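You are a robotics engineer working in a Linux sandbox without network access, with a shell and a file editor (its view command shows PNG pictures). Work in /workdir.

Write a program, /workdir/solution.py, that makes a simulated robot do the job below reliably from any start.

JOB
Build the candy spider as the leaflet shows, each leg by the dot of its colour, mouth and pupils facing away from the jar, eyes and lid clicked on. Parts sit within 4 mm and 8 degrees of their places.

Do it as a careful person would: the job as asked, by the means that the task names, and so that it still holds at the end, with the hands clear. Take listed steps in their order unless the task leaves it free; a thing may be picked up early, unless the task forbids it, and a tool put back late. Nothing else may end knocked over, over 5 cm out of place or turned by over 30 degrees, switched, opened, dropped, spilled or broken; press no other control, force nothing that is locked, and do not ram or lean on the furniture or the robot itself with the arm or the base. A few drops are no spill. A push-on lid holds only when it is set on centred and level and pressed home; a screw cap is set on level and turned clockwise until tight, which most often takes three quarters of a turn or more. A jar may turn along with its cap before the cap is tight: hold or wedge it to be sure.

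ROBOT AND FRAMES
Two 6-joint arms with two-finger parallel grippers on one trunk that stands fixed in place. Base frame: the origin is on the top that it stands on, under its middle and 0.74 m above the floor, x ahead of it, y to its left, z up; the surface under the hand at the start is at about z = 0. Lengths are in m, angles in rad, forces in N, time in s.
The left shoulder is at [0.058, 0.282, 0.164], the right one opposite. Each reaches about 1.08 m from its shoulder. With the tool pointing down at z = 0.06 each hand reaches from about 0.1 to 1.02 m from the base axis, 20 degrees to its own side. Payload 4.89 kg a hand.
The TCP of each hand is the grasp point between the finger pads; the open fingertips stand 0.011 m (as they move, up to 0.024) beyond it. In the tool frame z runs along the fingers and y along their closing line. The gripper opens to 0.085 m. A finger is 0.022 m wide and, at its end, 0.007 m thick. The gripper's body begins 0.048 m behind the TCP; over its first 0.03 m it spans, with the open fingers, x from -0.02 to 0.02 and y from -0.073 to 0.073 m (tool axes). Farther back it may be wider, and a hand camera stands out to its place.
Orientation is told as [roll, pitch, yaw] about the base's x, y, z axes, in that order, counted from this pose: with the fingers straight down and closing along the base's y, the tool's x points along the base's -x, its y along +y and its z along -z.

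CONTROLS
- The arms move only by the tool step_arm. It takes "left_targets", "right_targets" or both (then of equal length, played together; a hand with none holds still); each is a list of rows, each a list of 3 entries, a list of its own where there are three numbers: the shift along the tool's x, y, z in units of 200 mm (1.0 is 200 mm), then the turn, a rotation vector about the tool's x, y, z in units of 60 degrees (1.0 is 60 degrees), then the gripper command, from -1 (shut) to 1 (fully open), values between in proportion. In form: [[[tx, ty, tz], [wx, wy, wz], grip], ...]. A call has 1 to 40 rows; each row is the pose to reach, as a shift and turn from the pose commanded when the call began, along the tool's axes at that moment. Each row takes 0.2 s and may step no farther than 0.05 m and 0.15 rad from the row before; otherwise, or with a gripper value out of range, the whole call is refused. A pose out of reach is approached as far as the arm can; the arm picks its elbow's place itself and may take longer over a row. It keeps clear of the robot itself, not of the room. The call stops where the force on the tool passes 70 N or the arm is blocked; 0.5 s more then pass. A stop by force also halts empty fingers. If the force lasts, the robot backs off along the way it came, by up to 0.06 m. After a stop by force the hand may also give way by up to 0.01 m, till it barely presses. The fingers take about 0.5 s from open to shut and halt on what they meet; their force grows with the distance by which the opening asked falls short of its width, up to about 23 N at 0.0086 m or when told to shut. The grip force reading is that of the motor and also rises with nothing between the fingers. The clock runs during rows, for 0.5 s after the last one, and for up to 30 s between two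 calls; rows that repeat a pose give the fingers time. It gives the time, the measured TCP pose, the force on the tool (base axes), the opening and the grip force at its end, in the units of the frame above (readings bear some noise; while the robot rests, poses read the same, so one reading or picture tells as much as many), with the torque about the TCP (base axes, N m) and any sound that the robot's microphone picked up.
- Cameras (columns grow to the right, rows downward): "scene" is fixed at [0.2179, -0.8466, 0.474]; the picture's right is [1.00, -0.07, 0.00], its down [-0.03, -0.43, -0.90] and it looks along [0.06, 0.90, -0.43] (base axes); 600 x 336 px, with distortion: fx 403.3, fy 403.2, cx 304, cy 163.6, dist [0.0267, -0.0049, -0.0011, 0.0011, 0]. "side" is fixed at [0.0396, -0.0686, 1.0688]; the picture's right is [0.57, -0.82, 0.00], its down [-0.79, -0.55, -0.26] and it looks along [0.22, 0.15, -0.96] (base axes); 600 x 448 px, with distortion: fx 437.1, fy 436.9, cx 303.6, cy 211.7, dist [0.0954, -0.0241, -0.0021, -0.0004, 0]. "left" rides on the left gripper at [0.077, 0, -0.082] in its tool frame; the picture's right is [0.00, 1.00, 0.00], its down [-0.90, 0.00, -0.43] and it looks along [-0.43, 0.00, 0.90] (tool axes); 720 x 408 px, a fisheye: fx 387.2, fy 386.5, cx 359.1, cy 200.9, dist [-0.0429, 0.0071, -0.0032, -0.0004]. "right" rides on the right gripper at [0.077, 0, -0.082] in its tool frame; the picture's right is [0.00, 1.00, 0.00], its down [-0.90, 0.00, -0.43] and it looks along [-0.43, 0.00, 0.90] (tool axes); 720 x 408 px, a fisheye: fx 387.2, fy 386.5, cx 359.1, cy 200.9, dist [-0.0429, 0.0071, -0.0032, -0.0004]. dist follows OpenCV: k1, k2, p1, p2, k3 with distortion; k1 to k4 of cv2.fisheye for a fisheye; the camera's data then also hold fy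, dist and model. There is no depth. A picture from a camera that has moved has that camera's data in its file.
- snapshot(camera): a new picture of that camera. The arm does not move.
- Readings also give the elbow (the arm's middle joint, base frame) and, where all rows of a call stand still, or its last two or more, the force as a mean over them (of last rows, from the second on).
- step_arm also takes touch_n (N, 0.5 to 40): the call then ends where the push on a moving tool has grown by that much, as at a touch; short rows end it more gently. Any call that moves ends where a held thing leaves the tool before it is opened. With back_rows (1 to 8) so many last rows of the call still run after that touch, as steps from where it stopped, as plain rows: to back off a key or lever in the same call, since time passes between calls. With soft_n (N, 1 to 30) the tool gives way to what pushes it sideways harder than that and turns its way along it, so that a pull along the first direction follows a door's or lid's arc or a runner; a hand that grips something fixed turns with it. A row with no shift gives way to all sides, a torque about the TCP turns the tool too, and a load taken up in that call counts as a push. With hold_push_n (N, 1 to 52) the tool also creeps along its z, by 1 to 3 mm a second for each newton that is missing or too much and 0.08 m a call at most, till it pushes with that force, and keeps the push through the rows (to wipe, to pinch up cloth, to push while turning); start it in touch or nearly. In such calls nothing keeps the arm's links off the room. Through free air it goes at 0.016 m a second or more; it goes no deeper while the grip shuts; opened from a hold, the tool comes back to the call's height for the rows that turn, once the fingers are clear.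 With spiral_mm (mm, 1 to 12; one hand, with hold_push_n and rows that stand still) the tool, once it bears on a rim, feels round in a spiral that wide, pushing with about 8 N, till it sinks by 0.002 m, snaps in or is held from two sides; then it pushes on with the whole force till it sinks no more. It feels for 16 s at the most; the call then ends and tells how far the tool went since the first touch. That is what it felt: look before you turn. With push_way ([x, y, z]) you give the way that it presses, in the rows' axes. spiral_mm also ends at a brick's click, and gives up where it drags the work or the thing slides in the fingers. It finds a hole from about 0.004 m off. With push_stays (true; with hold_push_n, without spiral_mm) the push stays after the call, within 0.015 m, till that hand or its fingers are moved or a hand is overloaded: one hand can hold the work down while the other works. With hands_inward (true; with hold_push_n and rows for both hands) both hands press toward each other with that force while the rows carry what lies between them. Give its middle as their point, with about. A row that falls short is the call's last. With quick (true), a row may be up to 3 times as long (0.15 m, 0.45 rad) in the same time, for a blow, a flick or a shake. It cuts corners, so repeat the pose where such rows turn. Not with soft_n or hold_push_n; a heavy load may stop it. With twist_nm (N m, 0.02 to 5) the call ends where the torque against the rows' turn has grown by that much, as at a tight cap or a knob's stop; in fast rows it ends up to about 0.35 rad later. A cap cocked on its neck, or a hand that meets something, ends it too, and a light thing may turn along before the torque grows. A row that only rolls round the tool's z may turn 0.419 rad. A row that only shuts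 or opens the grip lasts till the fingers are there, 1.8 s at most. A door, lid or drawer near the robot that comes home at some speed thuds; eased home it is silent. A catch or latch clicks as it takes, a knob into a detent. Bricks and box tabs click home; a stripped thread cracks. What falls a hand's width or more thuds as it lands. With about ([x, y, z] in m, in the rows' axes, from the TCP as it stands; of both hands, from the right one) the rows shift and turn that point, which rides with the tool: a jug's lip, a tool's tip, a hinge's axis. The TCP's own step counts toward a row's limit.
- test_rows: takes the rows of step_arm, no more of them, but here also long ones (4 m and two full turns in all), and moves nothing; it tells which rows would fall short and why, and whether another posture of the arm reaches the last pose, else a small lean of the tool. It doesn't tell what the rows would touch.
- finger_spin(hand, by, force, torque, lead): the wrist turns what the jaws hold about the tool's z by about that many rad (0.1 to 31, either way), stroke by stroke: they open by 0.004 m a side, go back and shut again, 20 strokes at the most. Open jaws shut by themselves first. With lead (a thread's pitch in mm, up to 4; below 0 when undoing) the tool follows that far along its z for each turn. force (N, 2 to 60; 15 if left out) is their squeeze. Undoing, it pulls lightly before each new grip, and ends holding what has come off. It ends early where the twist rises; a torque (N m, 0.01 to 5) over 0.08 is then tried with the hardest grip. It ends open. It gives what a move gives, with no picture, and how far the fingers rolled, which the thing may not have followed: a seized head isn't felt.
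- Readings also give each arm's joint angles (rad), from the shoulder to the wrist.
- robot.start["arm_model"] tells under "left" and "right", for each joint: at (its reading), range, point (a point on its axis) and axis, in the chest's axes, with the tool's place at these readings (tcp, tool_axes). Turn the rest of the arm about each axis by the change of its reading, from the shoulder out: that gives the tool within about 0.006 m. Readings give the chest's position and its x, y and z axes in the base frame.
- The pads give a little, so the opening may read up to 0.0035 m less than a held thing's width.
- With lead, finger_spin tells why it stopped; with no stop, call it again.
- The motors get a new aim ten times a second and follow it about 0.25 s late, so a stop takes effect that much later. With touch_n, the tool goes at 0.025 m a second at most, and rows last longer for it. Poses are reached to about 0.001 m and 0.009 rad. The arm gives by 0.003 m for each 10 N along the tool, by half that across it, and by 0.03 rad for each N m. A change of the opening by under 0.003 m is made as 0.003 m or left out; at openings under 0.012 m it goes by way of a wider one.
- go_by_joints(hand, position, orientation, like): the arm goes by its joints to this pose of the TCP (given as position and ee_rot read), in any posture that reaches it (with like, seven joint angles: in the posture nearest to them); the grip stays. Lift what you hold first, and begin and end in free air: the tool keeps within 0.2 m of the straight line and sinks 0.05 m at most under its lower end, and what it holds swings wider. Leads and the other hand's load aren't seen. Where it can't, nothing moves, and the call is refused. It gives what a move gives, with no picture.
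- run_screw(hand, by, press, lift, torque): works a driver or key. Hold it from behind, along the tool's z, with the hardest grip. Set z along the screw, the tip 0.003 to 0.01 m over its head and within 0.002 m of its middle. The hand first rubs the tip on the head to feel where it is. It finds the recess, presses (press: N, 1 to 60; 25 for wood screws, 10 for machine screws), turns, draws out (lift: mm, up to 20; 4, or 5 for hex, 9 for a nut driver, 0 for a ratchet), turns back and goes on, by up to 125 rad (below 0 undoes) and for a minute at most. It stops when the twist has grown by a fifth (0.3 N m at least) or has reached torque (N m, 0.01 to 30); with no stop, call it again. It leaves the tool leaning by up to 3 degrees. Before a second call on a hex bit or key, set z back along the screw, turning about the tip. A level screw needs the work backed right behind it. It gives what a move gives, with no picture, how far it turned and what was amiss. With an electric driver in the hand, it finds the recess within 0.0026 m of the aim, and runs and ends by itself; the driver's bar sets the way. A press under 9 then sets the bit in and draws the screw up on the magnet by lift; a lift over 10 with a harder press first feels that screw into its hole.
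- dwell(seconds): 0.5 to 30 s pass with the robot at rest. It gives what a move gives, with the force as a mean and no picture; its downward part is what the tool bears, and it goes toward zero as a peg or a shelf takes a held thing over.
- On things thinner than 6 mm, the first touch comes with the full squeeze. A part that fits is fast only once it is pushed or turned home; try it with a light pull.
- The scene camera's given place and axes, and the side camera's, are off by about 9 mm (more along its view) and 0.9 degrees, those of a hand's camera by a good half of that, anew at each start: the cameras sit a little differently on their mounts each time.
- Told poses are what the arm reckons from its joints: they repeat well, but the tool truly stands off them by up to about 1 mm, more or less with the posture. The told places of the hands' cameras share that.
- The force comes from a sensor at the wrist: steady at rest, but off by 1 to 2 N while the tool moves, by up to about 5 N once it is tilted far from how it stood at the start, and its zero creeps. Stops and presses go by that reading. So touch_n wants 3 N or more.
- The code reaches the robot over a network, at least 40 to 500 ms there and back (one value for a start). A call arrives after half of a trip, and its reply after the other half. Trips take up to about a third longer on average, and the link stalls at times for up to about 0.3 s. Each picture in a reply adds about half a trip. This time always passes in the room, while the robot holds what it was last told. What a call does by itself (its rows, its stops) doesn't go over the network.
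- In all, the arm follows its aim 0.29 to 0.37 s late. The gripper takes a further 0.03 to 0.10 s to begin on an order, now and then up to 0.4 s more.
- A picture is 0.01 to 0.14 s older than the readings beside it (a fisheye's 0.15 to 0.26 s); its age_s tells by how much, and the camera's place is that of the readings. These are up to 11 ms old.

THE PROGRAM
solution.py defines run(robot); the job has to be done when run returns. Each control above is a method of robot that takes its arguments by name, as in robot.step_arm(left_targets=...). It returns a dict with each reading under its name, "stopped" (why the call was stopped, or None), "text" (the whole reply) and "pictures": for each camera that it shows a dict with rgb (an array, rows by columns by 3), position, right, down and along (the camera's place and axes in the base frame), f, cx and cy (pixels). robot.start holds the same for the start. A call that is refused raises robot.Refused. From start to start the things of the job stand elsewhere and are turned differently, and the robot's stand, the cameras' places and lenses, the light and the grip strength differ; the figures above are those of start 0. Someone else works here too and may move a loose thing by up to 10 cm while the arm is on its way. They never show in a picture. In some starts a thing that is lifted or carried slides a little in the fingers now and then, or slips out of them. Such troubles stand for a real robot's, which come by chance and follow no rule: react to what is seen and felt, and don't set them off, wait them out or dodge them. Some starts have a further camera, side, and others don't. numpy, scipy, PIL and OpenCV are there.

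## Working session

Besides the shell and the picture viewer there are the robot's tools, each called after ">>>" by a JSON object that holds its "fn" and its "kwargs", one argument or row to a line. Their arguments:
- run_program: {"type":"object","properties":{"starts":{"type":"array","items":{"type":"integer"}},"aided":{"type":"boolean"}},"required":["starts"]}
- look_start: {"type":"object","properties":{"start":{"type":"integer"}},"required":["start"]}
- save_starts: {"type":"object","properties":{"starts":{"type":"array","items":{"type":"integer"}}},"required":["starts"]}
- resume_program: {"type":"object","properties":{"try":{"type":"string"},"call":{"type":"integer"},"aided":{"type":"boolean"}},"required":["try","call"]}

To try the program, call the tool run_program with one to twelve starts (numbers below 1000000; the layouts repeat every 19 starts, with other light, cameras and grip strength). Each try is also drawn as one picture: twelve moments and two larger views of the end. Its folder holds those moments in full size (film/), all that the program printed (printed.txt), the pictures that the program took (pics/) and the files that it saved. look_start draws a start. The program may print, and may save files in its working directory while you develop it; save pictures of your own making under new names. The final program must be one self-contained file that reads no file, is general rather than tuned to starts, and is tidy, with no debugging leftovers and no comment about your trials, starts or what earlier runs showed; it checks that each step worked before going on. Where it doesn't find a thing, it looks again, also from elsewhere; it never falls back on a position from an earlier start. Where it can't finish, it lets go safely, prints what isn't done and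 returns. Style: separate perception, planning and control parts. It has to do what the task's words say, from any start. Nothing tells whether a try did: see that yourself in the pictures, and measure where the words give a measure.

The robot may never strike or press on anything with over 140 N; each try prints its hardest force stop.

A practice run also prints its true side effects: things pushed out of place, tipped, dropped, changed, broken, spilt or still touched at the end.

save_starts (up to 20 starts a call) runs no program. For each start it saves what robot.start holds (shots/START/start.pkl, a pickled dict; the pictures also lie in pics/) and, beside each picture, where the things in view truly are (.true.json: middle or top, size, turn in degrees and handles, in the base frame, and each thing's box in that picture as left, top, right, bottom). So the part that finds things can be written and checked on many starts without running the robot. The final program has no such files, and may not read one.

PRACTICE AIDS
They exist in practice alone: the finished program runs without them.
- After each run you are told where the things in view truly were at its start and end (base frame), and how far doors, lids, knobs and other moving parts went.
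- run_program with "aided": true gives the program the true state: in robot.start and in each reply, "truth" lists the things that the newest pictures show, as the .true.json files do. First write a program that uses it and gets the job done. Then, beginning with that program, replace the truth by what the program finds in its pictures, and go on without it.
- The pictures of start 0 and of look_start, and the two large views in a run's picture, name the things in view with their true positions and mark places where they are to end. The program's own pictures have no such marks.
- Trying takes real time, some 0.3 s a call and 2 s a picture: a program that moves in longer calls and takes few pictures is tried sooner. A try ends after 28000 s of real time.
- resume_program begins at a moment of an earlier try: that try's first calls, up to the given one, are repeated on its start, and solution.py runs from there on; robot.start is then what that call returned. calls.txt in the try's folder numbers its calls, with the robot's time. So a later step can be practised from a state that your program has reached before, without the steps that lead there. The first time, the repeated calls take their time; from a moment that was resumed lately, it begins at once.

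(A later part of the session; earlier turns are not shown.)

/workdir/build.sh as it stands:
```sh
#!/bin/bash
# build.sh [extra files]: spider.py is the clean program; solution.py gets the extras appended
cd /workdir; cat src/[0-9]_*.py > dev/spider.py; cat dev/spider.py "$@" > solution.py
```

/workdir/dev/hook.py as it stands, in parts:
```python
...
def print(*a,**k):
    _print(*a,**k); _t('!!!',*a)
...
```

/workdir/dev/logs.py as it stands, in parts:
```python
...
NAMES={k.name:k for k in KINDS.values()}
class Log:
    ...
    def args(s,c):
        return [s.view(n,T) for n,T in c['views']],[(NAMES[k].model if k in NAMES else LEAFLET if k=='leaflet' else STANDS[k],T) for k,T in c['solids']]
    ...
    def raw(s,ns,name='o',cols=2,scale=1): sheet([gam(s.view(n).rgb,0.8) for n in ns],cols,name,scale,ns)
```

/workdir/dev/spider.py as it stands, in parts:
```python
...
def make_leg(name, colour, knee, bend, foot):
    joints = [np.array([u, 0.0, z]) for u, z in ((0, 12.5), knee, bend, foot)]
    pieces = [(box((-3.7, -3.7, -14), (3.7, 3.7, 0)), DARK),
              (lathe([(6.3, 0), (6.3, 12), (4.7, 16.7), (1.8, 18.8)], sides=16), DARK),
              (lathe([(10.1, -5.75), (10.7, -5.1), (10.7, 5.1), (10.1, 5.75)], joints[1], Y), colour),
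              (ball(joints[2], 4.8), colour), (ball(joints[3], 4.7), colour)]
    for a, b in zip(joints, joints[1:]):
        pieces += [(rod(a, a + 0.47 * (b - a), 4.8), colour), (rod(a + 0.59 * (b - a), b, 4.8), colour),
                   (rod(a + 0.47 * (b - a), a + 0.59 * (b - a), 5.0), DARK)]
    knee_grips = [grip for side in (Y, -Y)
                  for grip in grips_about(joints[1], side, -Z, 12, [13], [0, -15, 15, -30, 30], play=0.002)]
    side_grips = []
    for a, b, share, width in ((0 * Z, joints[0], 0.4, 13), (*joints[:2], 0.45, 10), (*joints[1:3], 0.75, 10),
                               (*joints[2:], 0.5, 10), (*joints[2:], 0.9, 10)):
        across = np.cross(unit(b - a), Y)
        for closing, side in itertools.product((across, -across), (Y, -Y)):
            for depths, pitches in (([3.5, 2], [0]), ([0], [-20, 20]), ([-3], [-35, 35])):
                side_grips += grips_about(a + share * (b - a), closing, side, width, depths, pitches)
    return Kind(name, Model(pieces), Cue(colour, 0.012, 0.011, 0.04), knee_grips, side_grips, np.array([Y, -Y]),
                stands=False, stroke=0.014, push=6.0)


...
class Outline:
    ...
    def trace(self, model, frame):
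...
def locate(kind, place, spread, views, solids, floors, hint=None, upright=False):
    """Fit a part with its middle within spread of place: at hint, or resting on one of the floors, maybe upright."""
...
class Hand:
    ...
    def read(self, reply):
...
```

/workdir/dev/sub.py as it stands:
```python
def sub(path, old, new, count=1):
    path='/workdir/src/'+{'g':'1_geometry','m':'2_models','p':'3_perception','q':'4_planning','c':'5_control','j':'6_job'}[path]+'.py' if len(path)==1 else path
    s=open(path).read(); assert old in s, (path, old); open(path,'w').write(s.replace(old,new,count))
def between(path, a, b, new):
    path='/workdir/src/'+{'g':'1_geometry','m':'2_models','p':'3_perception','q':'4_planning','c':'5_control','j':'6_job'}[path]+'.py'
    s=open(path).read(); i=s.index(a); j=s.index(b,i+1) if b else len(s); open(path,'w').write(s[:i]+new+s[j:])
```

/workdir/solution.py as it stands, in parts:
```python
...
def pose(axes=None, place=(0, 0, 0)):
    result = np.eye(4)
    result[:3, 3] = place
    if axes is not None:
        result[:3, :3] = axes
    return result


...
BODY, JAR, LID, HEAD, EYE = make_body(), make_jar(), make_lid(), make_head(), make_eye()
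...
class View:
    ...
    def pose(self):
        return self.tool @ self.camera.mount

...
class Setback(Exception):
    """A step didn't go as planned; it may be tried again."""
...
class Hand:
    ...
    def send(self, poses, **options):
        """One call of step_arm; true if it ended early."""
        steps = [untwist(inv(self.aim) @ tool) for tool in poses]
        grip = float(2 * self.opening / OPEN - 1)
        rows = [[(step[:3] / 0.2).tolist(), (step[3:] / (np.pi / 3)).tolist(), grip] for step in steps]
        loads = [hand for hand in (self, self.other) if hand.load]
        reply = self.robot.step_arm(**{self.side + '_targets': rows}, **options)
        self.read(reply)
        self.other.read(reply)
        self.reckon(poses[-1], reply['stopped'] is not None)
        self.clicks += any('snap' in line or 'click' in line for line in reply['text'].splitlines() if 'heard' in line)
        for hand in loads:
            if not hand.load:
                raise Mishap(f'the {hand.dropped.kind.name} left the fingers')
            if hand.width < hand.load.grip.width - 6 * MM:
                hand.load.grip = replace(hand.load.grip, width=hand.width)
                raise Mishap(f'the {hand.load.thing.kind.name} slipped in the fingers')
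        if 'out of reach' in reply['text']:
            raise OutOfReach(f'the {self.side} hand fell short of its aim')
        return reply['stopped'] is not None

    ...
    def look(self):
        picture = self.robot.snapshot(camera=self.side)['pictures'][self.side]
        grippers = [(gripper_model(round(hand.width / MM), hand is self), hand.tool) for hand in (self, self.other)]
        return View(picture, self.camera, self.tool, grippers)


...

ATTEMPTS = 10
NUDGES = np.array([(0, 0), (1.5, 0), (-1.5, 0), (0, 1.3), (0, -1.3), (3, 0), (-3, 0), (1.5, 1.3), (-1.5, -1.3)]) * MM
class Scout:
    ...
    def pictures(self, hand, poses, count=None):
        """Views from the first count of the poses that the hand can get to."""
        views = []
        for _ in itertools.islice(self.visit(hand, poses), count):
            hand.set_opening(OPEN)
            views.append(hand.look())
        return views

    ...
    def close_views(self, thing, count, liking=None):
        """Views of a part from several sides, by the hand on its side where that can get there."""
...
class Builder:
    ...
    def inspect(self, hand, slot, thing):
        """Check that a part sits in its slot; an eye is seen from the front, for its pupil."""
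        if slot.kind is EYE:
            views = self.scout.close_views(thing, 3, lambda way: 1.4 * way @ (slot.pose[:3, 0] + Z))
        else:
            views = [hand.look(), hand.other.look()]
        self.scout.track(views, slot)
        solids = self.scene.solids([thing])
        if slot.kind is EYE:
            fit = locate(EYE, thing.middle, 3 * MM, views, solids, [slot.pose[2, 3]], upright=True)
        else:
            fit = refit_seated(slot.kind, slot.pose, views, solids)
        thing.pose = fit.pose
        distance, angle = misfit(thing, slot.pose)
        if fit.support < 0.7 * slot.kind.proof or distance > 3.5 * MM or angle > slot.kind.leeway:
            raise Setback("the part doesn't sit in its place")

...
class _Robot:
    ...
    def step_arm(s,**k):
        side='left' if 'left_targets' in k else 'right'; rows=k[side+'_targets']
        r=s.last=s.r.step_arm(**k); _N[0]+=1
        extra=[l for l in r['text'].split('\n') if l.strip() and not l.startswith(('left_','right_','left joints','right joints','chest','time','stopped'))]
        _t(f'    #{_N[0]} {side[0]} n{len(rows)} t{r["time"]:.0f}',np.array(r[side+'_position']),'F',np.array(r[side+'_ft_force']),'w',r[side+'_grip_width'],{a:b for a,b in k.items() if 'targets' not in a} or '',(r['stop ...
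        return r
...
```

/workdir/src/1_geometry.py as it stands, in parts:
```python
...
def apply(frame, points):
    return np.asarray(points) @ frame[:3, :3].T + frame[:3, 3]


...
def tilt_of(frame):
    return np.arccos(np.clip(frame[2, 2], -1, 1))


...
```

```bash
cd /workdir && python - <<'EOF'
import glob,re
n=0
for f in sorted(glob.glob('runs/0[12]*/trace.txt')):
    T=open(f).read().splitlines()
    full=any(l.startswith('== jar') for l in T) and any('eye' in l and l.startswith('== ') for l in T)
    n+=full
    for i,l in enumerate(T):
        if 'left the fingers' in l or 'slipped' in l:
            if not any('INJECT' in x for x in T[i-4:i]):
                print(f.split('/')[1],l); print('\n'.join('     '+x[:170] for x in T[i-4:i]))
print(n)
EOF
grep -n -B6 -A12 "fell short" runs/028_start126/trace.txt | cut -c1-260; grep -n -A40 "^== orange leg at -107" runs/028_start125/trace.txt | cut -c1-200 | head -70
```

```text
015_start1 !!! jar: the jar left the fingers
         #70 r n2 t168 [ 0.5147 -0.2901  0.0581] F [-0.3 -0.3 -0.1] w 0.082   
         #71 r n2 t170 [ 0.5148 -0.2901  0.0586] F [-1.  -0.3  2.7] w 0.0576   
         #72 r n5 t172 [ 0.5144 -0.2903  0.0859] F [-0.5 -0.4 -1.9] w 0.0576   
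         #73 r n23 t174 [ 0.4994 -0.2367  0.1304] F [-0.1 -0.9  0. ] w 0.0  stopped in row 6 (right hand): the held thing left the tool; the commanded pose is now the measured
019_start14 !!! purple leg at 141 degrees: the purple leg left the fingers
         #249 l n11 t565 [0.2138 0.1611 0.096 ] F [0.6 0.1 0.7] w 0.0357 {'touch_n': 5}  
         #250 l n2 t567 [0.2138 0.1612 0.0962] F [0.8 0.2 1. ] w 0.012   
         #251 l n5 t568 [0.2137 0.1611 0.1221] F [-0.2  0.3 -0.1] w 0.012   
         #252 l n27 t574 [0.2264 0.0945 0.19  ] F [ 1.2  0.7 -0.1] w 0.0  stopped in row 21 (left hand): the held thing left the tool; the commanded pose  
019_start14 !!! right eye: the eye left the fingers
         #502 l n11 t1465 [0.3369 0.4313 0.0258] F [-1.   1.4 -1.3] w 0.0459 {'touch_n': 5}  
         #503 l n2 t1466 [0.3365 0.4303 0.0255] F [-0.5  2.3 -0.7] w 0.0213   
         #504 l n4 t1468 [0.3368 0.4312 0.0452] F [-1.   1.5 -2.7] w 0.0213   
         #505 l n31 t1472 [0.3924 0.3728 0.1004] F [-0.4  1.  -1.3] w 0.0  stopped in row 18 (left hand): the held thing left the tool; the commanded pose  
019_start15 !!! jar: the jar left the fingers
         #65 r n11 t155 [ 0.4482 -0.3815  0.0576] F [-0.3  0.1  0.4] w 0.0821 {'touch_n': 5}  
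         #66 r n2 t157 [ 0.4481 -0.3814  0.0579] F [-0.3  0.4  0.4] w 0.0581   
         #67 r n5 t159 [ 0.448  -0.3813  0.0857] F [ 0.1  0.1 -1.3] w 0.0581   
         #68 r n27 t162 [ 0.4453 -0.3049  0.1599] F [-0.1 -0.7  0.2] w 0.0  stopped in row 8 (right hand): the held thing left the tool; the commanded pose  ['heard: thud']
019_start4 !!! purple leg at 39 degrees: the purple leg left the fingers
         #205 l n11 t469 [0.3843 0.161  0.0969] F [0.3 0.4 0.5] w 0.0361 {'touch_n': 5}  
         #206 l n2 t471 [0.3842 0.1609 0.097 ] F [0.9 0.3 0.4] w 0.0122   
         #207 l n5 t472 [0.3843 0.1609 0.1227] F [-0.3  0.  -1. ] w 0.0122   
         #208 l n17 t475 [0.3996 0.0646 0.1897] F [-0.2  0.7 -0.6] w 0.0  stopped in row 9 (left hand): the held thing left the tool; the commanded pose i 
019_start4 !!! purple leg at -141 degrees: the purple leg left the fingers
         #308 l n11 t715 [0.4446 0.1611 0.0966] F [-0.1  0.7 -0.8] w 0.0365 {'touch_n': 5}  
         #309 l n2 t716 [0.4446 0.1611 0.0967] F [-0.1  0.5 -0.3] w 0.0122   
         #310 l n5 t718 [0.4444 0.1612 0.123 ] F [ 0.4  0.3 -1.1] w 0.0122   
         #311 l n40 t722 [0.4253 0.1256 0.2304] F [-0.3  0.2 -0.2] w 0.0  stopped in row 14 (left hand): the held thing left the tool; the commanded pose  ['heard: thud']
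026_start108 !!! right eye: the eye left the fingers
         #404 l n11 t1068 [0.4453 0.3766 0.0307] F [-0.7 -2.   0.8] w 0.0459 {'touch_n': 5}  
         #405 l n2 t1069 [0.4453 0.3765 0.0306] F [-0.6 -1.7  0.7] w 0.0211   
         #406 l n4 t1071 [0.4454 0.3765 0.0506] F [-0.2 -0.8  0.1] w 0.0211   
         #407 l n20 t1074 [0.4629 0.3226 0.1003] F [ 0.4 -1.   1. ] w 0.0  stopped in row 11 (left hand): the held thing left the tool; the commanded pose  ['heard: thud']
027_start111 !!! purple leg at 141 degrees: the purple leg left the fingers
         #387 l n11 t952 [0.2143 0.211  0.0971] F [-0.8  0.5  0. ] w 0.0364 {'touch_n': 5}  ['stops so far: 1, the hardest at 70 N']
         #388 l n2 t954 [0.2143 0.211  0.0971] F [-0.5  0.2  0. ] w 0.012   ['stops so far: 1, the hardest at 70 N']
         #389 l n5 t955 [0.2141 0.2111 0.1231] F [-0.3  0.3 -0.1] w 0.012   ['stops so far: 1, the hardest at 70 N']
         #390 l n18 t958 [0.225  0.152  0.1601] F [-0.5  0.5  0. ] w 0.0  stopped in row 7 (left hand): the held thing left the tool; the commanded pose i ['stops so far: 1, t
027_start113 !!! orange leg at -73 degrees: the orange leg left the fingers
         #141 r n11 t353 [ 0.3525 -0.0496  0.0329] F [-0.4 -0.4  1. ] w 0.0368 {'touch_n': 5}  
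         #142 r n2 t355 [ 0.3524 -0.0497  0.0328] F [-0.5 -0.3  0.9] w 0.014   
         #143 r n5 t357 [ 0.3524 -0.0497  0.059 ] F [-0.1 -0.1 -0.4] w 0.014   
         #144 r n34 t358 [ 0.3523 -0.0496  0.1334] F [-0.2 -0.1 -0.3] w 0.0  stopped in row 4 (right hand): the held thing left the tool; the commanded pose  
027_start115 !!! lid: the lid left the fingers
       confirm lid [111] d [-0.1 -0.   0. ] s0.74 ERR [-0.2 -0.2 -0.5] tilt 0.1/0
         #112 r n11 t313 [ 0.338  -0.4153  0.0302] F [-0.8 -0.1  0.7] w 0.07 {'touch_n': 5}  
         #113 r n2 t315 [ 0.3381 -0.4153  0.0306] F [-0.5 -0.2  0.1] w 0.0451   
         #114 r n4 t317 [ 0.3382 -0.4152  0.052 ] F [-1.1  0.2  0.2] w 0.0  stopped in row 4 (right hand): the held thing left the tool; the commanded pose  
027_start117 !!! jar: the jar left the fingers
         #80 r n11 t228 [ 0.406  -0.3458  0.057 ] F [-0.1 -0.1  0.1] w 0.0824 {'touch_n': 5}  
         #81 r n2 t230 [ 0.4058 -0.3458  0.0574] F [-0.3 -0.4 -0.2] w 0.058   
         #82 r n5 t232 [ 0.4055 -0.3458  0.0852] F [ 0.5 -0.4 -2. ] w 0.058   
         #83 r n26 t234 [ 0.4045 -0.3334  0.1602] F [ 0.7 -0.4 -0.1] w 0.0  stopped in row 5 (right hand): the held thing left the tool; the commanded pose  
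028_start119 !!! jar: the jar left the fingers
         #62 r n11 t163 [ 0.4449 -0.4383  0.0569] F [ 0.1 -0.1  1.5] w 0.0819 {'touch_n': 5}  
         #63 r n2 t166 [ 0.4449 -0.4383  0.0574] F [ 0.1 -0.2  1.3] w 0.0579   
         #64 r n5 t167 [ 0.4447 -0.4384  0.0856] F [ 0.8 -0.5 -0.3] w 0.0579   
         #65 r n40 t169 [ 0.4442 -0.4385  0.1594] F [ 0.  -0.6  0.6] w 0.0  stopped in row 4 (right hand): the held thing left the tool; the commanded pose  
42
606-  register d [-0.1 -0.2] r 0.04 s0.69 others [ 0.6 -0. ] ERR [-0.4 -0.   0.5] yaw 0.2 tilt 0.1/0
607-  refit head [603, 604] d [ 0.1 -0.1 -0.8] r [ 0.1  0.1 -0.1] s0.66 ERR [-0.1 -0.2  0.5] yaw 0.1 tilt 0.1/0
608-  refit eye [603, 604] d [ 0.1 -0.  -0.6] r [ 0. -0. -0.] s0.60 ERR [ 0.2  0.  -0.1] yaw -0.0 tilt 0.6/1
609-  misfit eye 0.9mm 0.6deg tip [-0.2 -0.4  0.8] rot [ 0.5  0.1 -0.1]
610-    #605 l n2 t1453 [ 0.2372 -0.097   0.1011] F [-0.1  1.   0.6] w 0.0288   
611-    #606 l n5 t1455 [ 0.2364 -0.0966  0.1375] F [ 0.1  0.2 -0.4] w 0.0288   ['left hand out of reach, approached as far as the arm can: row 4 (row 4: the arm would meet the other arm; short by 0.008 m and 0.0 rad)']
612:!!! right eye: the left hand fell short of its aim
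613-== right eye (call 606, 1049s)
614-    #607 r n33 t1463 [ 0.3614 -0.4704  0.3284] F [0.2 1.3 0.9] w 0.0848   
615-    #608 l n26 t1469 [0.3589 0.4713 0.3278] F [-0.1  0.3 -0.3] w 0.0288   
616-    #609 r n20 t1474 [ 0.2546 -0.0783  0.1317] F [0.2 0.3 2. ] w 0.0848   
617-    #611 r n38 t1483 [ 0.2602 -0.0938  0.1332] F [-0.2  1.3  0.7] w 0.0848   
618-    #613 r n20 t1488 [ 0.2374 -0.0987  0.1382] F [ 0.2 -0.1  1.3] w 0.0848   
619-    #615 r n30 t1496 [ 0.2501 -0.1115  0.1339] F [-0.2  0.3  1.2] w 0.0848   
620-    #616 r n3 t1497 [ 0.2514 -0.1131  0.1335] F [-0.8  1.2  0.5] w 0.0848   
621-  locate eye [610, 612, 614, 617] at [ 0.2366 -0.0972  0.0842] tilt 0 s0.68 m1.03 ERR [-0.4 -0.2  0.2] yaw 0.3 tilt 0.0/0 0.9s
622-  locate eye [610, 612, 614, 617] at [ 0.3329 -0.1864  0.0217] tilt 155 s0.34 m0.49 ERR [ 95.9 -64.4 -61.3] yaw 172.0 tilt 155.2/0 0.5s
623-  locate eye [610, 612, 614, 617] at [ 0.2601 -0.0794  0.0107] tilt 119 s0.42 m0.56 ERR [ 23.1  17.6 -73.3] yaw 57.3 tilt 119.3/0 0.4s
624-  choose eye of 1: right cl [0.97 0.26 0.  ] po [ 0.  0. -1.] at [0.    0.    0.028] open 0.046 goal [ 0.237 -0.097  0.072] tilt 0 0.1s
207:== orange leg at -107 degrees (call 280, 481s)
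208-  choose orange leg of 1: right cl [0. 1. 0.] po [ 0.  0. -1.] at [0.028 0.    0.058] open 0.036 goal [ 0.293 -0.097  0.028] tilt 0 0.1s
209-    #281 l n27 t659 [0.3602 0.4702 0.3298] F [-0.2 -0.7  0.8] w 0.0207   
210-    #282 r n23 t664 [ 0.2737 -0.2735  0.1289] F [-0.8  0.9  0.7] w 0.0852   
211-    #283 r n2 t666 [ 0.2736 -0.2735  0.1288] F [-0.7  0.9  0.6] w 0.036   
212-  confirm orange leg [284] d [ 0.3 -0.6  0.1] s0.75 ERR [-0.8 -0.4  0.3] yaw -0.1 tilt 0.0/0
213-    #285 r n11 t670 [ 0.2732 -0.2744  0.0841] F [-0.3 -0.4  0.4] w 0.036 {'touch_n': 5}  
214-    #286 r n2 t671 [ 0.2731 -0.2744  0.0841] F [-0.2 -0.1  0.7] w 0.0121   
215-    #287 r n5 t673 [ 0.2725 -0.2747  0.1098] F [-0.4  0.  -0.6] w 0.0121   
216-    #288 r n12 t676 [ 0.2844 -0.1243  0.107 ] F [-0.5  0.1  0.7] w 0.0121   
217-    #289 l n32 t685 [ 0.3731 -0.0288  0.204 ] F [-1.5 -0.1  0.5] w 0.0207   
218-    #290 l n5 t687 [ 0.3756 -0.124   0.1803] F [-1.8  0.   0.7] w 0.0207   
219-    #291 l n2 t689 [ 0.3757 -0.1239  0.1805] F [-1.9  0.2  0.3] w 0.0852   
220-  register d [-0.5  0.1] r -0.24 s0.84 others [ 0.5 -0.7] ERR [-0.8 -0.8 -0. ] yaw -0.2 tilt 0.1/0
221-  refit orange leg [293, 294] d [-0.4 -0.1  0.2] r [0.  0.1 0. ] s0.58 ERR [-0.4 -0.7  0.8] yaw 0.1 tilt 0.2/1
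222-  misfit orange leg 3.8mm 0.3deg tip [-0.2  0.1  3.9] rot [-0.1  0.2  0.3]
223-    #295 r n2 t691 [ 0.2844 -0.1243  0.1031] F [-0.3  0.3  0.6] w 0.0121   
224-    #296 r n11 t693 [ 0.2845 -0.1248  0.0974] F [-0.2 -0.8 -0.3] w 0.0121 {'touch_n': 6.0} stopped in row 6 (right hand): the force on the tool changed by as much as was a 
225-  lower short 12.6 1.2s
226-  register d [-0.3 -0.1] r 0.15 s0.86 others [ 0.1 -0.8] ERR [-1.  -0.8  0.1] yaw -0.0 tilt 0.1/0
227-  refit orange leg [297, 298] d [-0.4 -0.1  0.2] r [0.  0.2 0. ] s0.56 ERR [-0.3 -0.4  0.1] yaw 0.2 tilt 0.1/0
228-  misfit orange leg 11.9mm 0.4deg tip [ 0.3  0.3 11.9] rot [-0.2  0.2  0.3]
229-    #299 r n2 t695 [ 0.2845 -0.1248  0.1036] F [-0.4 -0.1  0.1] w 0.0121   
230-  register d [ 0.2 -0.1] r -0.12 s0.88 others [ 0.3 -0.9] ERR [-0.8 -0.9  0.2] yaw -0.2 tilt 0.2/0
231-  refit orange leg [300, 301] d [-0.4 -0.1  0.2] r [0.  0.1 0. ] s0.56 ERR [-0.3 -1.3  0.3] yaw 0.1 tilt 0.2/1
232-  misfit orange leg 1.9mm 0.5deg tip [1.6 0.2 0.1] rot [-0.2  0.3  0.3]
233-    #302 r n2 t697 [ 0.2847 -0.1237  0.1036] F [-0.8  0.   0.1] w 0.0121   
234-    #303 r n11 t698 [ 0.2849 -0.1233  0.0995] F [-0.6  0.1  1.1] w 0.0121 {'touch_n': 6.0} stopped in row 5 (right hand): the force on the tool changed by as much as was a 
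235-  lower short 14.5 1.1s
236-  register d [-0.   0.3] r 0.01 s0.86 others [ 0.2 -0.5] ERR [-0.9 -0.6  0.3] yaw -0.1 tilt 0.2/0
237-  refit orange leg [304, 305] d [-0.4 -0.1  0.2] r [0. 0. 0.] s0.56 ERR [ 0.1 -0.8  0.2] yaw 0.1 tilt 0.2/1
238-  misfit orange leg 13.6mm 0.5deg tip [-1.1  0.2 13.8] rot [-0.2  0.4  0.2]
239-    #306 r n2 t700 [ 0.2847 -0.1234  0.1033] F [-0.7  0.5 -0.1] w 0.0121   
240-  register d [ 0.  -0.1] r -0.01 s0.89 others [ 0.3 -0.6] ERR [-0.8 -0.7  0.3] yaw -0.2 tilt 0.2/0
241-  refit orange leg [307, 308] d [-0.4 -0.1  0.1] r [0.  0.1 0. ] s0.56 ERR [-0.1 -0.9 -0. ] yaw 0.1 tilt 0.2/1
242-  misfit orange leg 2.4mm 0.5deg tip [-2.6  0.  -0.5] rot [-0.2  0.4  0.3]
243-    #309 r n2 t702 [ 0.2839 -0.1257  0.1034] F [-0.8  0.4 -0.2] w 0.0121   
244-  register d [ 0.1 -0.3] r 0.01 s0.87 others [ 0.4 -0.9] ERR [-0.7 -1.   0.4] yaw -0.1 tilt 0.3/0
245-  refit orange leg [310, 311] d [-0.3 -0.1  0.1] r [0.  0.1 0. ] s0.56 ERR [ 0.1 -1.2  0. ] yaw 0.1 tilt 0.3/1
246-  misfit orange leg 0.8mm 0.6deg tip [-0.4 -0.3 -0.5] rot [-0.2  0.5  0.2]
247-    #312 r n2 t704 [ 0.2838 -0.1262  0.1039] F [-0.6  0.1  0. ] w 0.0121   
```

```bash
cd /workdir && cat dev/logs.py; ./py - <<'EOF'
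from sub import *
sub('m',"side_grips, np.array([Y, -Y]),","side_grips, np.array([Y, -Y, Y, -Y, -Z]),")
EOF
./build.sh
```

```text
from data import *
NAMES={k.name:k for k in KINDS.values()}
class Log:
    def __init__(s,run):
        s.path=glob.glob(f'/workdir/runs/{run}')[0]; s.L=pickle.load(open(s.path+'/log.pkl','rb')); s.pics={e['n']:e for e in s.L if 'pic' in e}; s.calls=[e for e in s.L if 'fn' in e]
        s.cams={}
        for side in SIDES:
            c=Camera(); c.__dict__.update([e for e in s.pics.values() if e['side']==side][-1]['camera']); s.cams[side]=c
    def view(s,n,tool=None):
        e=s.pics[n]; pic=dict(e['pic']); pic['rgb']=cv2.imdecode(pic['rgb'],1)
        v=View(pic,s.cams[e['side']],e['tool'] if tool is None else tool,[(gripper_model(round(e['width']/MM),True),e['tool']),(gripper_model(round(e['other'][1]/MM)),e['other'][0])])
        v.n,v.truth,v.side=n,e['truth'],e['side']; return v
    def args(s,c):
        return [s.view(n,T) for n,T in c['views']],[(NAMES[k].model if k in NAMES else LEAFLET if k=='leaflet' else STANDS[k],T) for k,T in c['solids']]
    def call(s,n,fn=None): return [c for c in s.calls if c['views'] and n in [a for a,_ in c['views']] and (c['fn']==fn if fn else c['fn']!='register')][-1]
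    def show(s,ns,name='o',size=400,cols=4,r=None):
        ims=[];lab=[]
        for n in ns:
            c=s.call(n); V,S=s.args(c)
            for v in V: ims.append(overlay(v,NAMES[c['kind']].model,c['out'],size=size,solids=S,r=r)); lab.append(v.n)
        sheet(ims,cols,name,1,lab)
    def raw(s,ns,name='o',cols=2,scale=1): sheet([gam(s.view(n).rgb,0.8) for n in ns],cols,name,scale,ns)
```

```bash
cd /workdir && ./py - <<'EOF'
from logs import *
L=Log('028_start126')
for c in L.calls:
    if c['fn']=='locate' and c['kind']=='purple leg':
        V,S=L.args(c); f=locate(NAMES[c['kind']],c['place'],c['spread'],V,S,c['floors'],c['hint'])
        print([v.n for v in V],c['place'].round(3),c['spread'],round(c['support'],2),'->',round(f.support,2),apply(f.pose,NAMES[c['kind']].model.middle).round(3),round(np.degrees(tilt_of(f.pose))))
L.raw([310,313,320,342])
EOF
```

```text
[310, 313, 316] [0.293 0.071 0.012] 0.008 0.05 -> 0.7 [0.288 0.064 0.049] 4
[310, 313, 316] [0.308 0.102 0.012] 0.04 0.09 -> 0.7 [0.288 0.064 0.049] 4
[310, 313, 316] [0.286 0.03  0.012] 0.04 0.16 -> 0.47 [0.284 0.053 0.047] 11
[320, 322, 329] [0.308 0.102 0.012] 0.04 0.12 -> 0.73 [0.288 0.064 0.049] 4
[322, 320, 331] [0.258 0.039 0.012] 0.04 0.09 -> 0.72 [0.289 0.065 0.048] 4
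[342, 356, 344] [0.269 0.033 0.012] 0.04 0.18 -> 0.74 [0.288 0.064 0.049] 4
[342, 356, 344] [0.305 0.102 0.012] 0.04 0.28 -> 0.59 [0.283 0.053 0.046] 11
[342, 356, 344] [0.275 0.058 0.012] 0.04 0.17 -> 0.74 [0.288 0.064 0.048] 4
[370, 368, 383] [0.28  0.033 0.012] 0.04 0.21 -> 0.76 [0.288 0.064 0.048] 4
[368, 370, 383] [0.311 0.099 0.012] 0.04 0.15 -> 0.76 [0.288 0.064 0.048] 4
[370, 368, 383] [0.286 0.094 0.012] 0.04 0.16 -> 0.76 [0.288 0.064 0.048] 4
[368, 370, 383] [0.311 0.072 0.012] 0.04 0.2 -> 0.76 [0.288 0.064 0.048] 4
[370, 383, 368] [0.258 0.03  0.012] 0.04 0.22 -> 0.76 [0.288 0.064 0.048] 4
[435, 437, 444] [0.308 0.102 0.012] 0.04 0.12 -> 0.73 [0.289 0.064 0.049] 4
[437, 435, 446] [0.261 0.039 0.012] 0.04 0.1 -> 0.71 [0.289 0.064 0.049] 4
[457, 471, 459] [0.269 0.033 0.012] 0.04 0.14 -> 0.74 [0.289 0.064 0.049] 4
[457, 471, 459] [0.305 0.102 0.012] 0.04 0.21 -> 0.74 [0.289 0.064 0.049] 4
[457, 471, 459] [0.278 0.055 0.012] 0.04 0.22 -> 0.75 [0.289 0.064 0.049] 4
[485, 483, 498] [0.283 0.03  0.012] 0.04 0.11 -> 0.75 [0.289 0.063 0.048] 4
[483, 485, 498] [0.311 0.099 0.012] 0.04 0.08 -> 0.68 [0.289 0.063 0.047] 3
[485, 483, 498] [0.286 0.094 0.012] 0.04 0.14 -> 0.75 [0.289 0.063 0.048] 4
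[483, 485, 498] [0.314 0.072 0.012] 0.04 0.08 -> 0.75 [0.289 0.063 0.048] 4
[485, 498, 483] [0.258 0.03  0.012] 0.04 0.21 -> 0.75 [0.289 0.064 0.048] 4
```

```bash
cd /workdir && ./py - <<'EOF'
from sub import *
sub('c','''        reply = self.robot.step_arm(**{self.side + '_targets': rows}, **options)
''','''        try:
            reply = self.robot.step_arm(**{self.side + '_targets': rows}, **options)
        except self.robot.Refused as refusal:
            raise Setback(f'a move of the {self.side} hand was refused: {refusal}') from refusal
''')
sub('j','''        if slot.kind is EYE:
            views = self.scout.close_views(thing, 3, lambda way: 1.4 * way @ (slot.pose[:3, 0] + Z))
        else:
            views = [hand.look(), hand.other.look()]
''','''        views = []
        if slot.kind is EYE:
            views = self.scout.close_views(thing, 3, lambda way: 1.4 * way @ (slot.pose[:3, 0] + Z))
        views = views or [hand.look(), hand.other.look()]
''')
sub('j','ATTEMPTS = 10','ATTEMPTS = 12')
EOF
./build.sh; awk 'length>120{print FILENAME": "FNR": "length}' src/*.py | wc -l;  awk 'length>120{print FILENAME":"FNR": "$0}' src/*.py
python - <<'EOF'
import ast,re,collections
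src=open('/workdir/solution.py').read(); tree=ast.parse(src)
names=collections.Counter(re.findall(r'[A-Za-z_]\w*',src))
for n in ast.walk(tree):
    if isinstance(n,(ast.FunctionDef,ast.ClassDef)) and names[n.name]<2: print('unused def',n.name)
    if isinstance(n,ast.Name) and isinstance(n.ctx,ast.Store) and names[n.id]<2: print('unused var',n.id)
    if isinstance(n,ast.Attribute) and isinstance(n.ctx,ast.Store) and names[n.attr]<2: print('unused attr',n.attr)
    if isinstance(n,ast.FunctionDef):
        used={x.id for x in ast.walk(n) if isinstance(x,ast.Name) and isinstance(x.ctx,ast.Load)}
        for a in n.args.args:
            if a.arg not in used: print('unused arg',n.name,a.arg)
        for x in ast.walk(n):
            if isinstance(x,ast.Name) and isinstance(x.ctx,ast.Store) and x.id not in used and x.id!='_': print('unused local',n.name,x.id)
EOF
```

```text
41
src/2_models.py:170:             for grip in grips_about((0, 0, height), heading(azimuth), -Z, width, depths, range(-165, 181, 15), **qualities)]
src/2_models.py:191:     return Kind(name, Model(pieces), Cue(colour, 0.012, 0.011, 0.04), knee_grips, side_grips, np.array([Y, -Y, Y, -Y, -Z]),
src/2_models.py:219:     pieces = [(lathe([(20, 0), (20, 22)], sides=32), CANDY), (lathe([(21, 64), (19.1, 69), (19.1, 76)], sides=32), GLASS),
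src/2_models.py:228:     return Kind('lid', Model(pieces, True), Cue(DARK, 0.012, 0.023), waist_grips(8, 46, [5, 2.5, 0.5]), stroke=0.009, clicks=True)
src/2_models.py:244: LEG_STANDS = [pose(rot(Z * np.sign(y) * np.pi / 2), np.array([x, y, 26]) * MM) for y in (-185, 185) for x in (-90, -30, 30, 90)]
src/3_perception.py:182:                 free[near] = model.depths(apply(inv(frame), origin), rays[near] @ frame[:3, :3]).min(1) > distances[near]
src/3_perception.py:242:         inner, outer = (np.sort([sample(image, pixels + size * scale * heading(azimuth)[:2]) for azimuth in circle(10)], 0)
src/3_perception.py:264:         self.maps = [{colour: (2 * cv2.GaussianBlur(view.likeness(colour), (0, 0), 1.0) - 1) * mask for colour in shares}
src/3_perception.py:332:         if len(best) < keep and all(norm(apply(candidate, landmarks) - apply(other, landmarks)).max() > 0.5 * model.radius
src/3_perception.py:380:         keep = (own.argmin(1) == pieces) & (np.isinf(beside.min(1)) | (model.colours[beside.argmin(1)] != model.colours[pieces]))
src/3_perception.py:395:             beyond = cv2.dilate(np.pad(middle[sweet], ((0, 0), (0, 12)))[:, 12:], np.ones((1, 41), np.uint8), anchor=(0, 0))
src/3_perception.py:401:             edges[own] *= np.clip(0.1 + 1.5 * (like[:, 3:-21] - like[:, 21:-3]), 0, 1) * middle[own] / (strongest + 1e-6)
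src/3_perception.py:407:         return np.column_stack([((self.view.project(apply(moved, self.points)) - self.pixels) * self.normals).sum(1) / 1e-4
src/3_perception.py:449:     for stage, (reach, blurs) in enumerate(((wide, (2.5, 2, 2, 1.5, 1.5)), (5, (2, 1.5, 1.5, 1.2, 1)), (4, (1, 1, 1, 0.8, 0.8)))):
src/3_perception.py:462:             step = np.linalg.solve(weighted @ np.vstack(slopes) + np.diag(slack ** -2), weighted @ offsets - moved / slack ** 2)
src/3_perception.py:514:     """Fit a part that should be within firm of start, but may have slid, and turned most easily about the y of pivot."""
src/3_perception.py:533:     return refit(kind, tool @ inv(grip.tool), views, solids, tool @ pose(None, Z * (fingertip(grip.width) - 0.011)), firm)
src/3_perception.py:555:         tries = np.r_[[board], jostled(np.tile(board, (80, 1, 1)), 0 * Z, 4 * MM * scale * (X + Y), 0.02 * scale * Z, random)]
src/4_planning.py:60:     legs = [Slot(f'{kind.name} at {np.degrees(azimuth):.0f} degrees', kind, base, pose(rot(Z * azimuth), 0.038 * heading(azimuth)))
src/4_planning.py:136:         own = min((box_gap(boxes, tool, robot[:, :3]) - robot[:, 3]).min(), ball_gap(limbs, other), ball_gap(wrist, root))
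src/4_planning.py:193:             return tool[2, 3] >= height and (room(tool) >= needed or (ends[0][1] < -0.5 and gap(tool, hand.tool)[0] < 0.03))
src/4_planning.py:229:         partners = [(shifted(hand.other.tool, Z * lift), hand.other.width) for lift in ((0, -0.03, 0.03) if hand.other.load else (0,))]
src/4_planning.py:241:         for model, frame in self.scene.solids([thing]) + [(gripper_model(round(hand.other.width / MM)), hand.other.tool)]:
src/4_planning.py:252:         directions = [heading(azimuth, tilt) for tilt in (0.45, 0.75, 1.0) for azimuth in circle(12)] + [heading(0, 0.05)]
src/4_planning.py:274:         return self.viewpoints(hand.other, hand.load.thing, 0.2, lambda way: 1.5 * abs(way @ hand.tool[:3, 1]) - max(0.2, way @ own))
src/4_planning.py:278:         level = rot(Z * (0, 1.2, -1.2)[attempt] * SIDES[hand.side]) @ rot(swing(DOWN @ hand.camera.mount[:3, 2], -Z)) @ DOWN
src/4_planning.py:288:         for x, y, distance, yaw, lean in ((0, 0.11, 0.24, 0, -0.15), (0, -0.11, 0.24, 0, -0.15), (0.04, 0, 0.17, 0, -0.15),
src/4_planning.py:289:                                           (-0.03, 0, 0.27, 0, 0.2), (0.04, 0, 0.2, 1.57, 0.25), (-0.04, 0, 0.2, 1.57, -0.25),
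src/4_planning.py:318:         return (all(self.room(hand, shifted(tool, -back * tool[:3, 2]), width, [thing], None, partner or parked) > margin
src/4_planning.py:407:         """A Move that leaves a part on the board: upright, or else on its side or as it is, with its top easy to get at."""
src/4_planning.py:416:                     goals.append(pose(axes, spot - (X + Y) * (axes @ model.middle) + Z * (SET_DOWN - (model.outline @ axes[2]).min())))
src/4_planning.py:424:         lifts = sorted(itertools.product(self.hands, thing.kind.side_grips), key=lambda way: self.pick_cost(way[0], thing, way[1]))
src/4_planning.py:426:             opening = self.pick_cost(giver, thing, lift) < np.inf and self.opening_for(giver, thing, lift, thing.pose, margin)
src/4_planning.py:438:         grips = (grip for grip in grips if self.can_handle(taker, thing, grip, slot.pose, grip.width + RELEASE, MARGINS[-1]))
src/4_planning.py:439:         for grip, height, y, turn in itertools.product(itertools.islice(grips, 2), (0.1, 0.15, 0.2), (0.1, -0.1, 0), (0, 0.5, -0.5)):
src/6_job.py:129:             fit = locate(kind, expected, 0.008, views, solids, self.scene.floors(expected), thing.pose if raised else None)
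src/6_job.py:131:                 if norm((apply(fit.pose, kind.model.middle) - place)[:2]) > kind.cue.spread or fit.support < 1.2 * kind.proof:
src/6_job.py:151:         """A loose part of a kind, well measured: a known one, those that lie first, or else one that a search turns up."""
src/6_job.py:172:         fit = fit_edges(thing.kind.model, thing.pose, [hand.look()], self.scene.solids([thing]), level_slack(2 * MM, 0.005))
src/6_job.py:330:             if (thing.pose - base.pose @ seat)[2, 3] < 3 * MM + 1.5 * MM * slot.kind.clicks and distance < 6 * MM and angle < 0.12:
src/6_job.py:345:                 if not self.planner.can_handle(hand, thing, Grip(inv(hand.load.hold), 0), goal, hand.width + RELEASE, 0):
unused def run
unused local spots row
unused local spots row
unused var PARTS
unused arg overview_poses self
unused arg sight_free self
unused arg parking self
unused arg hover self
```

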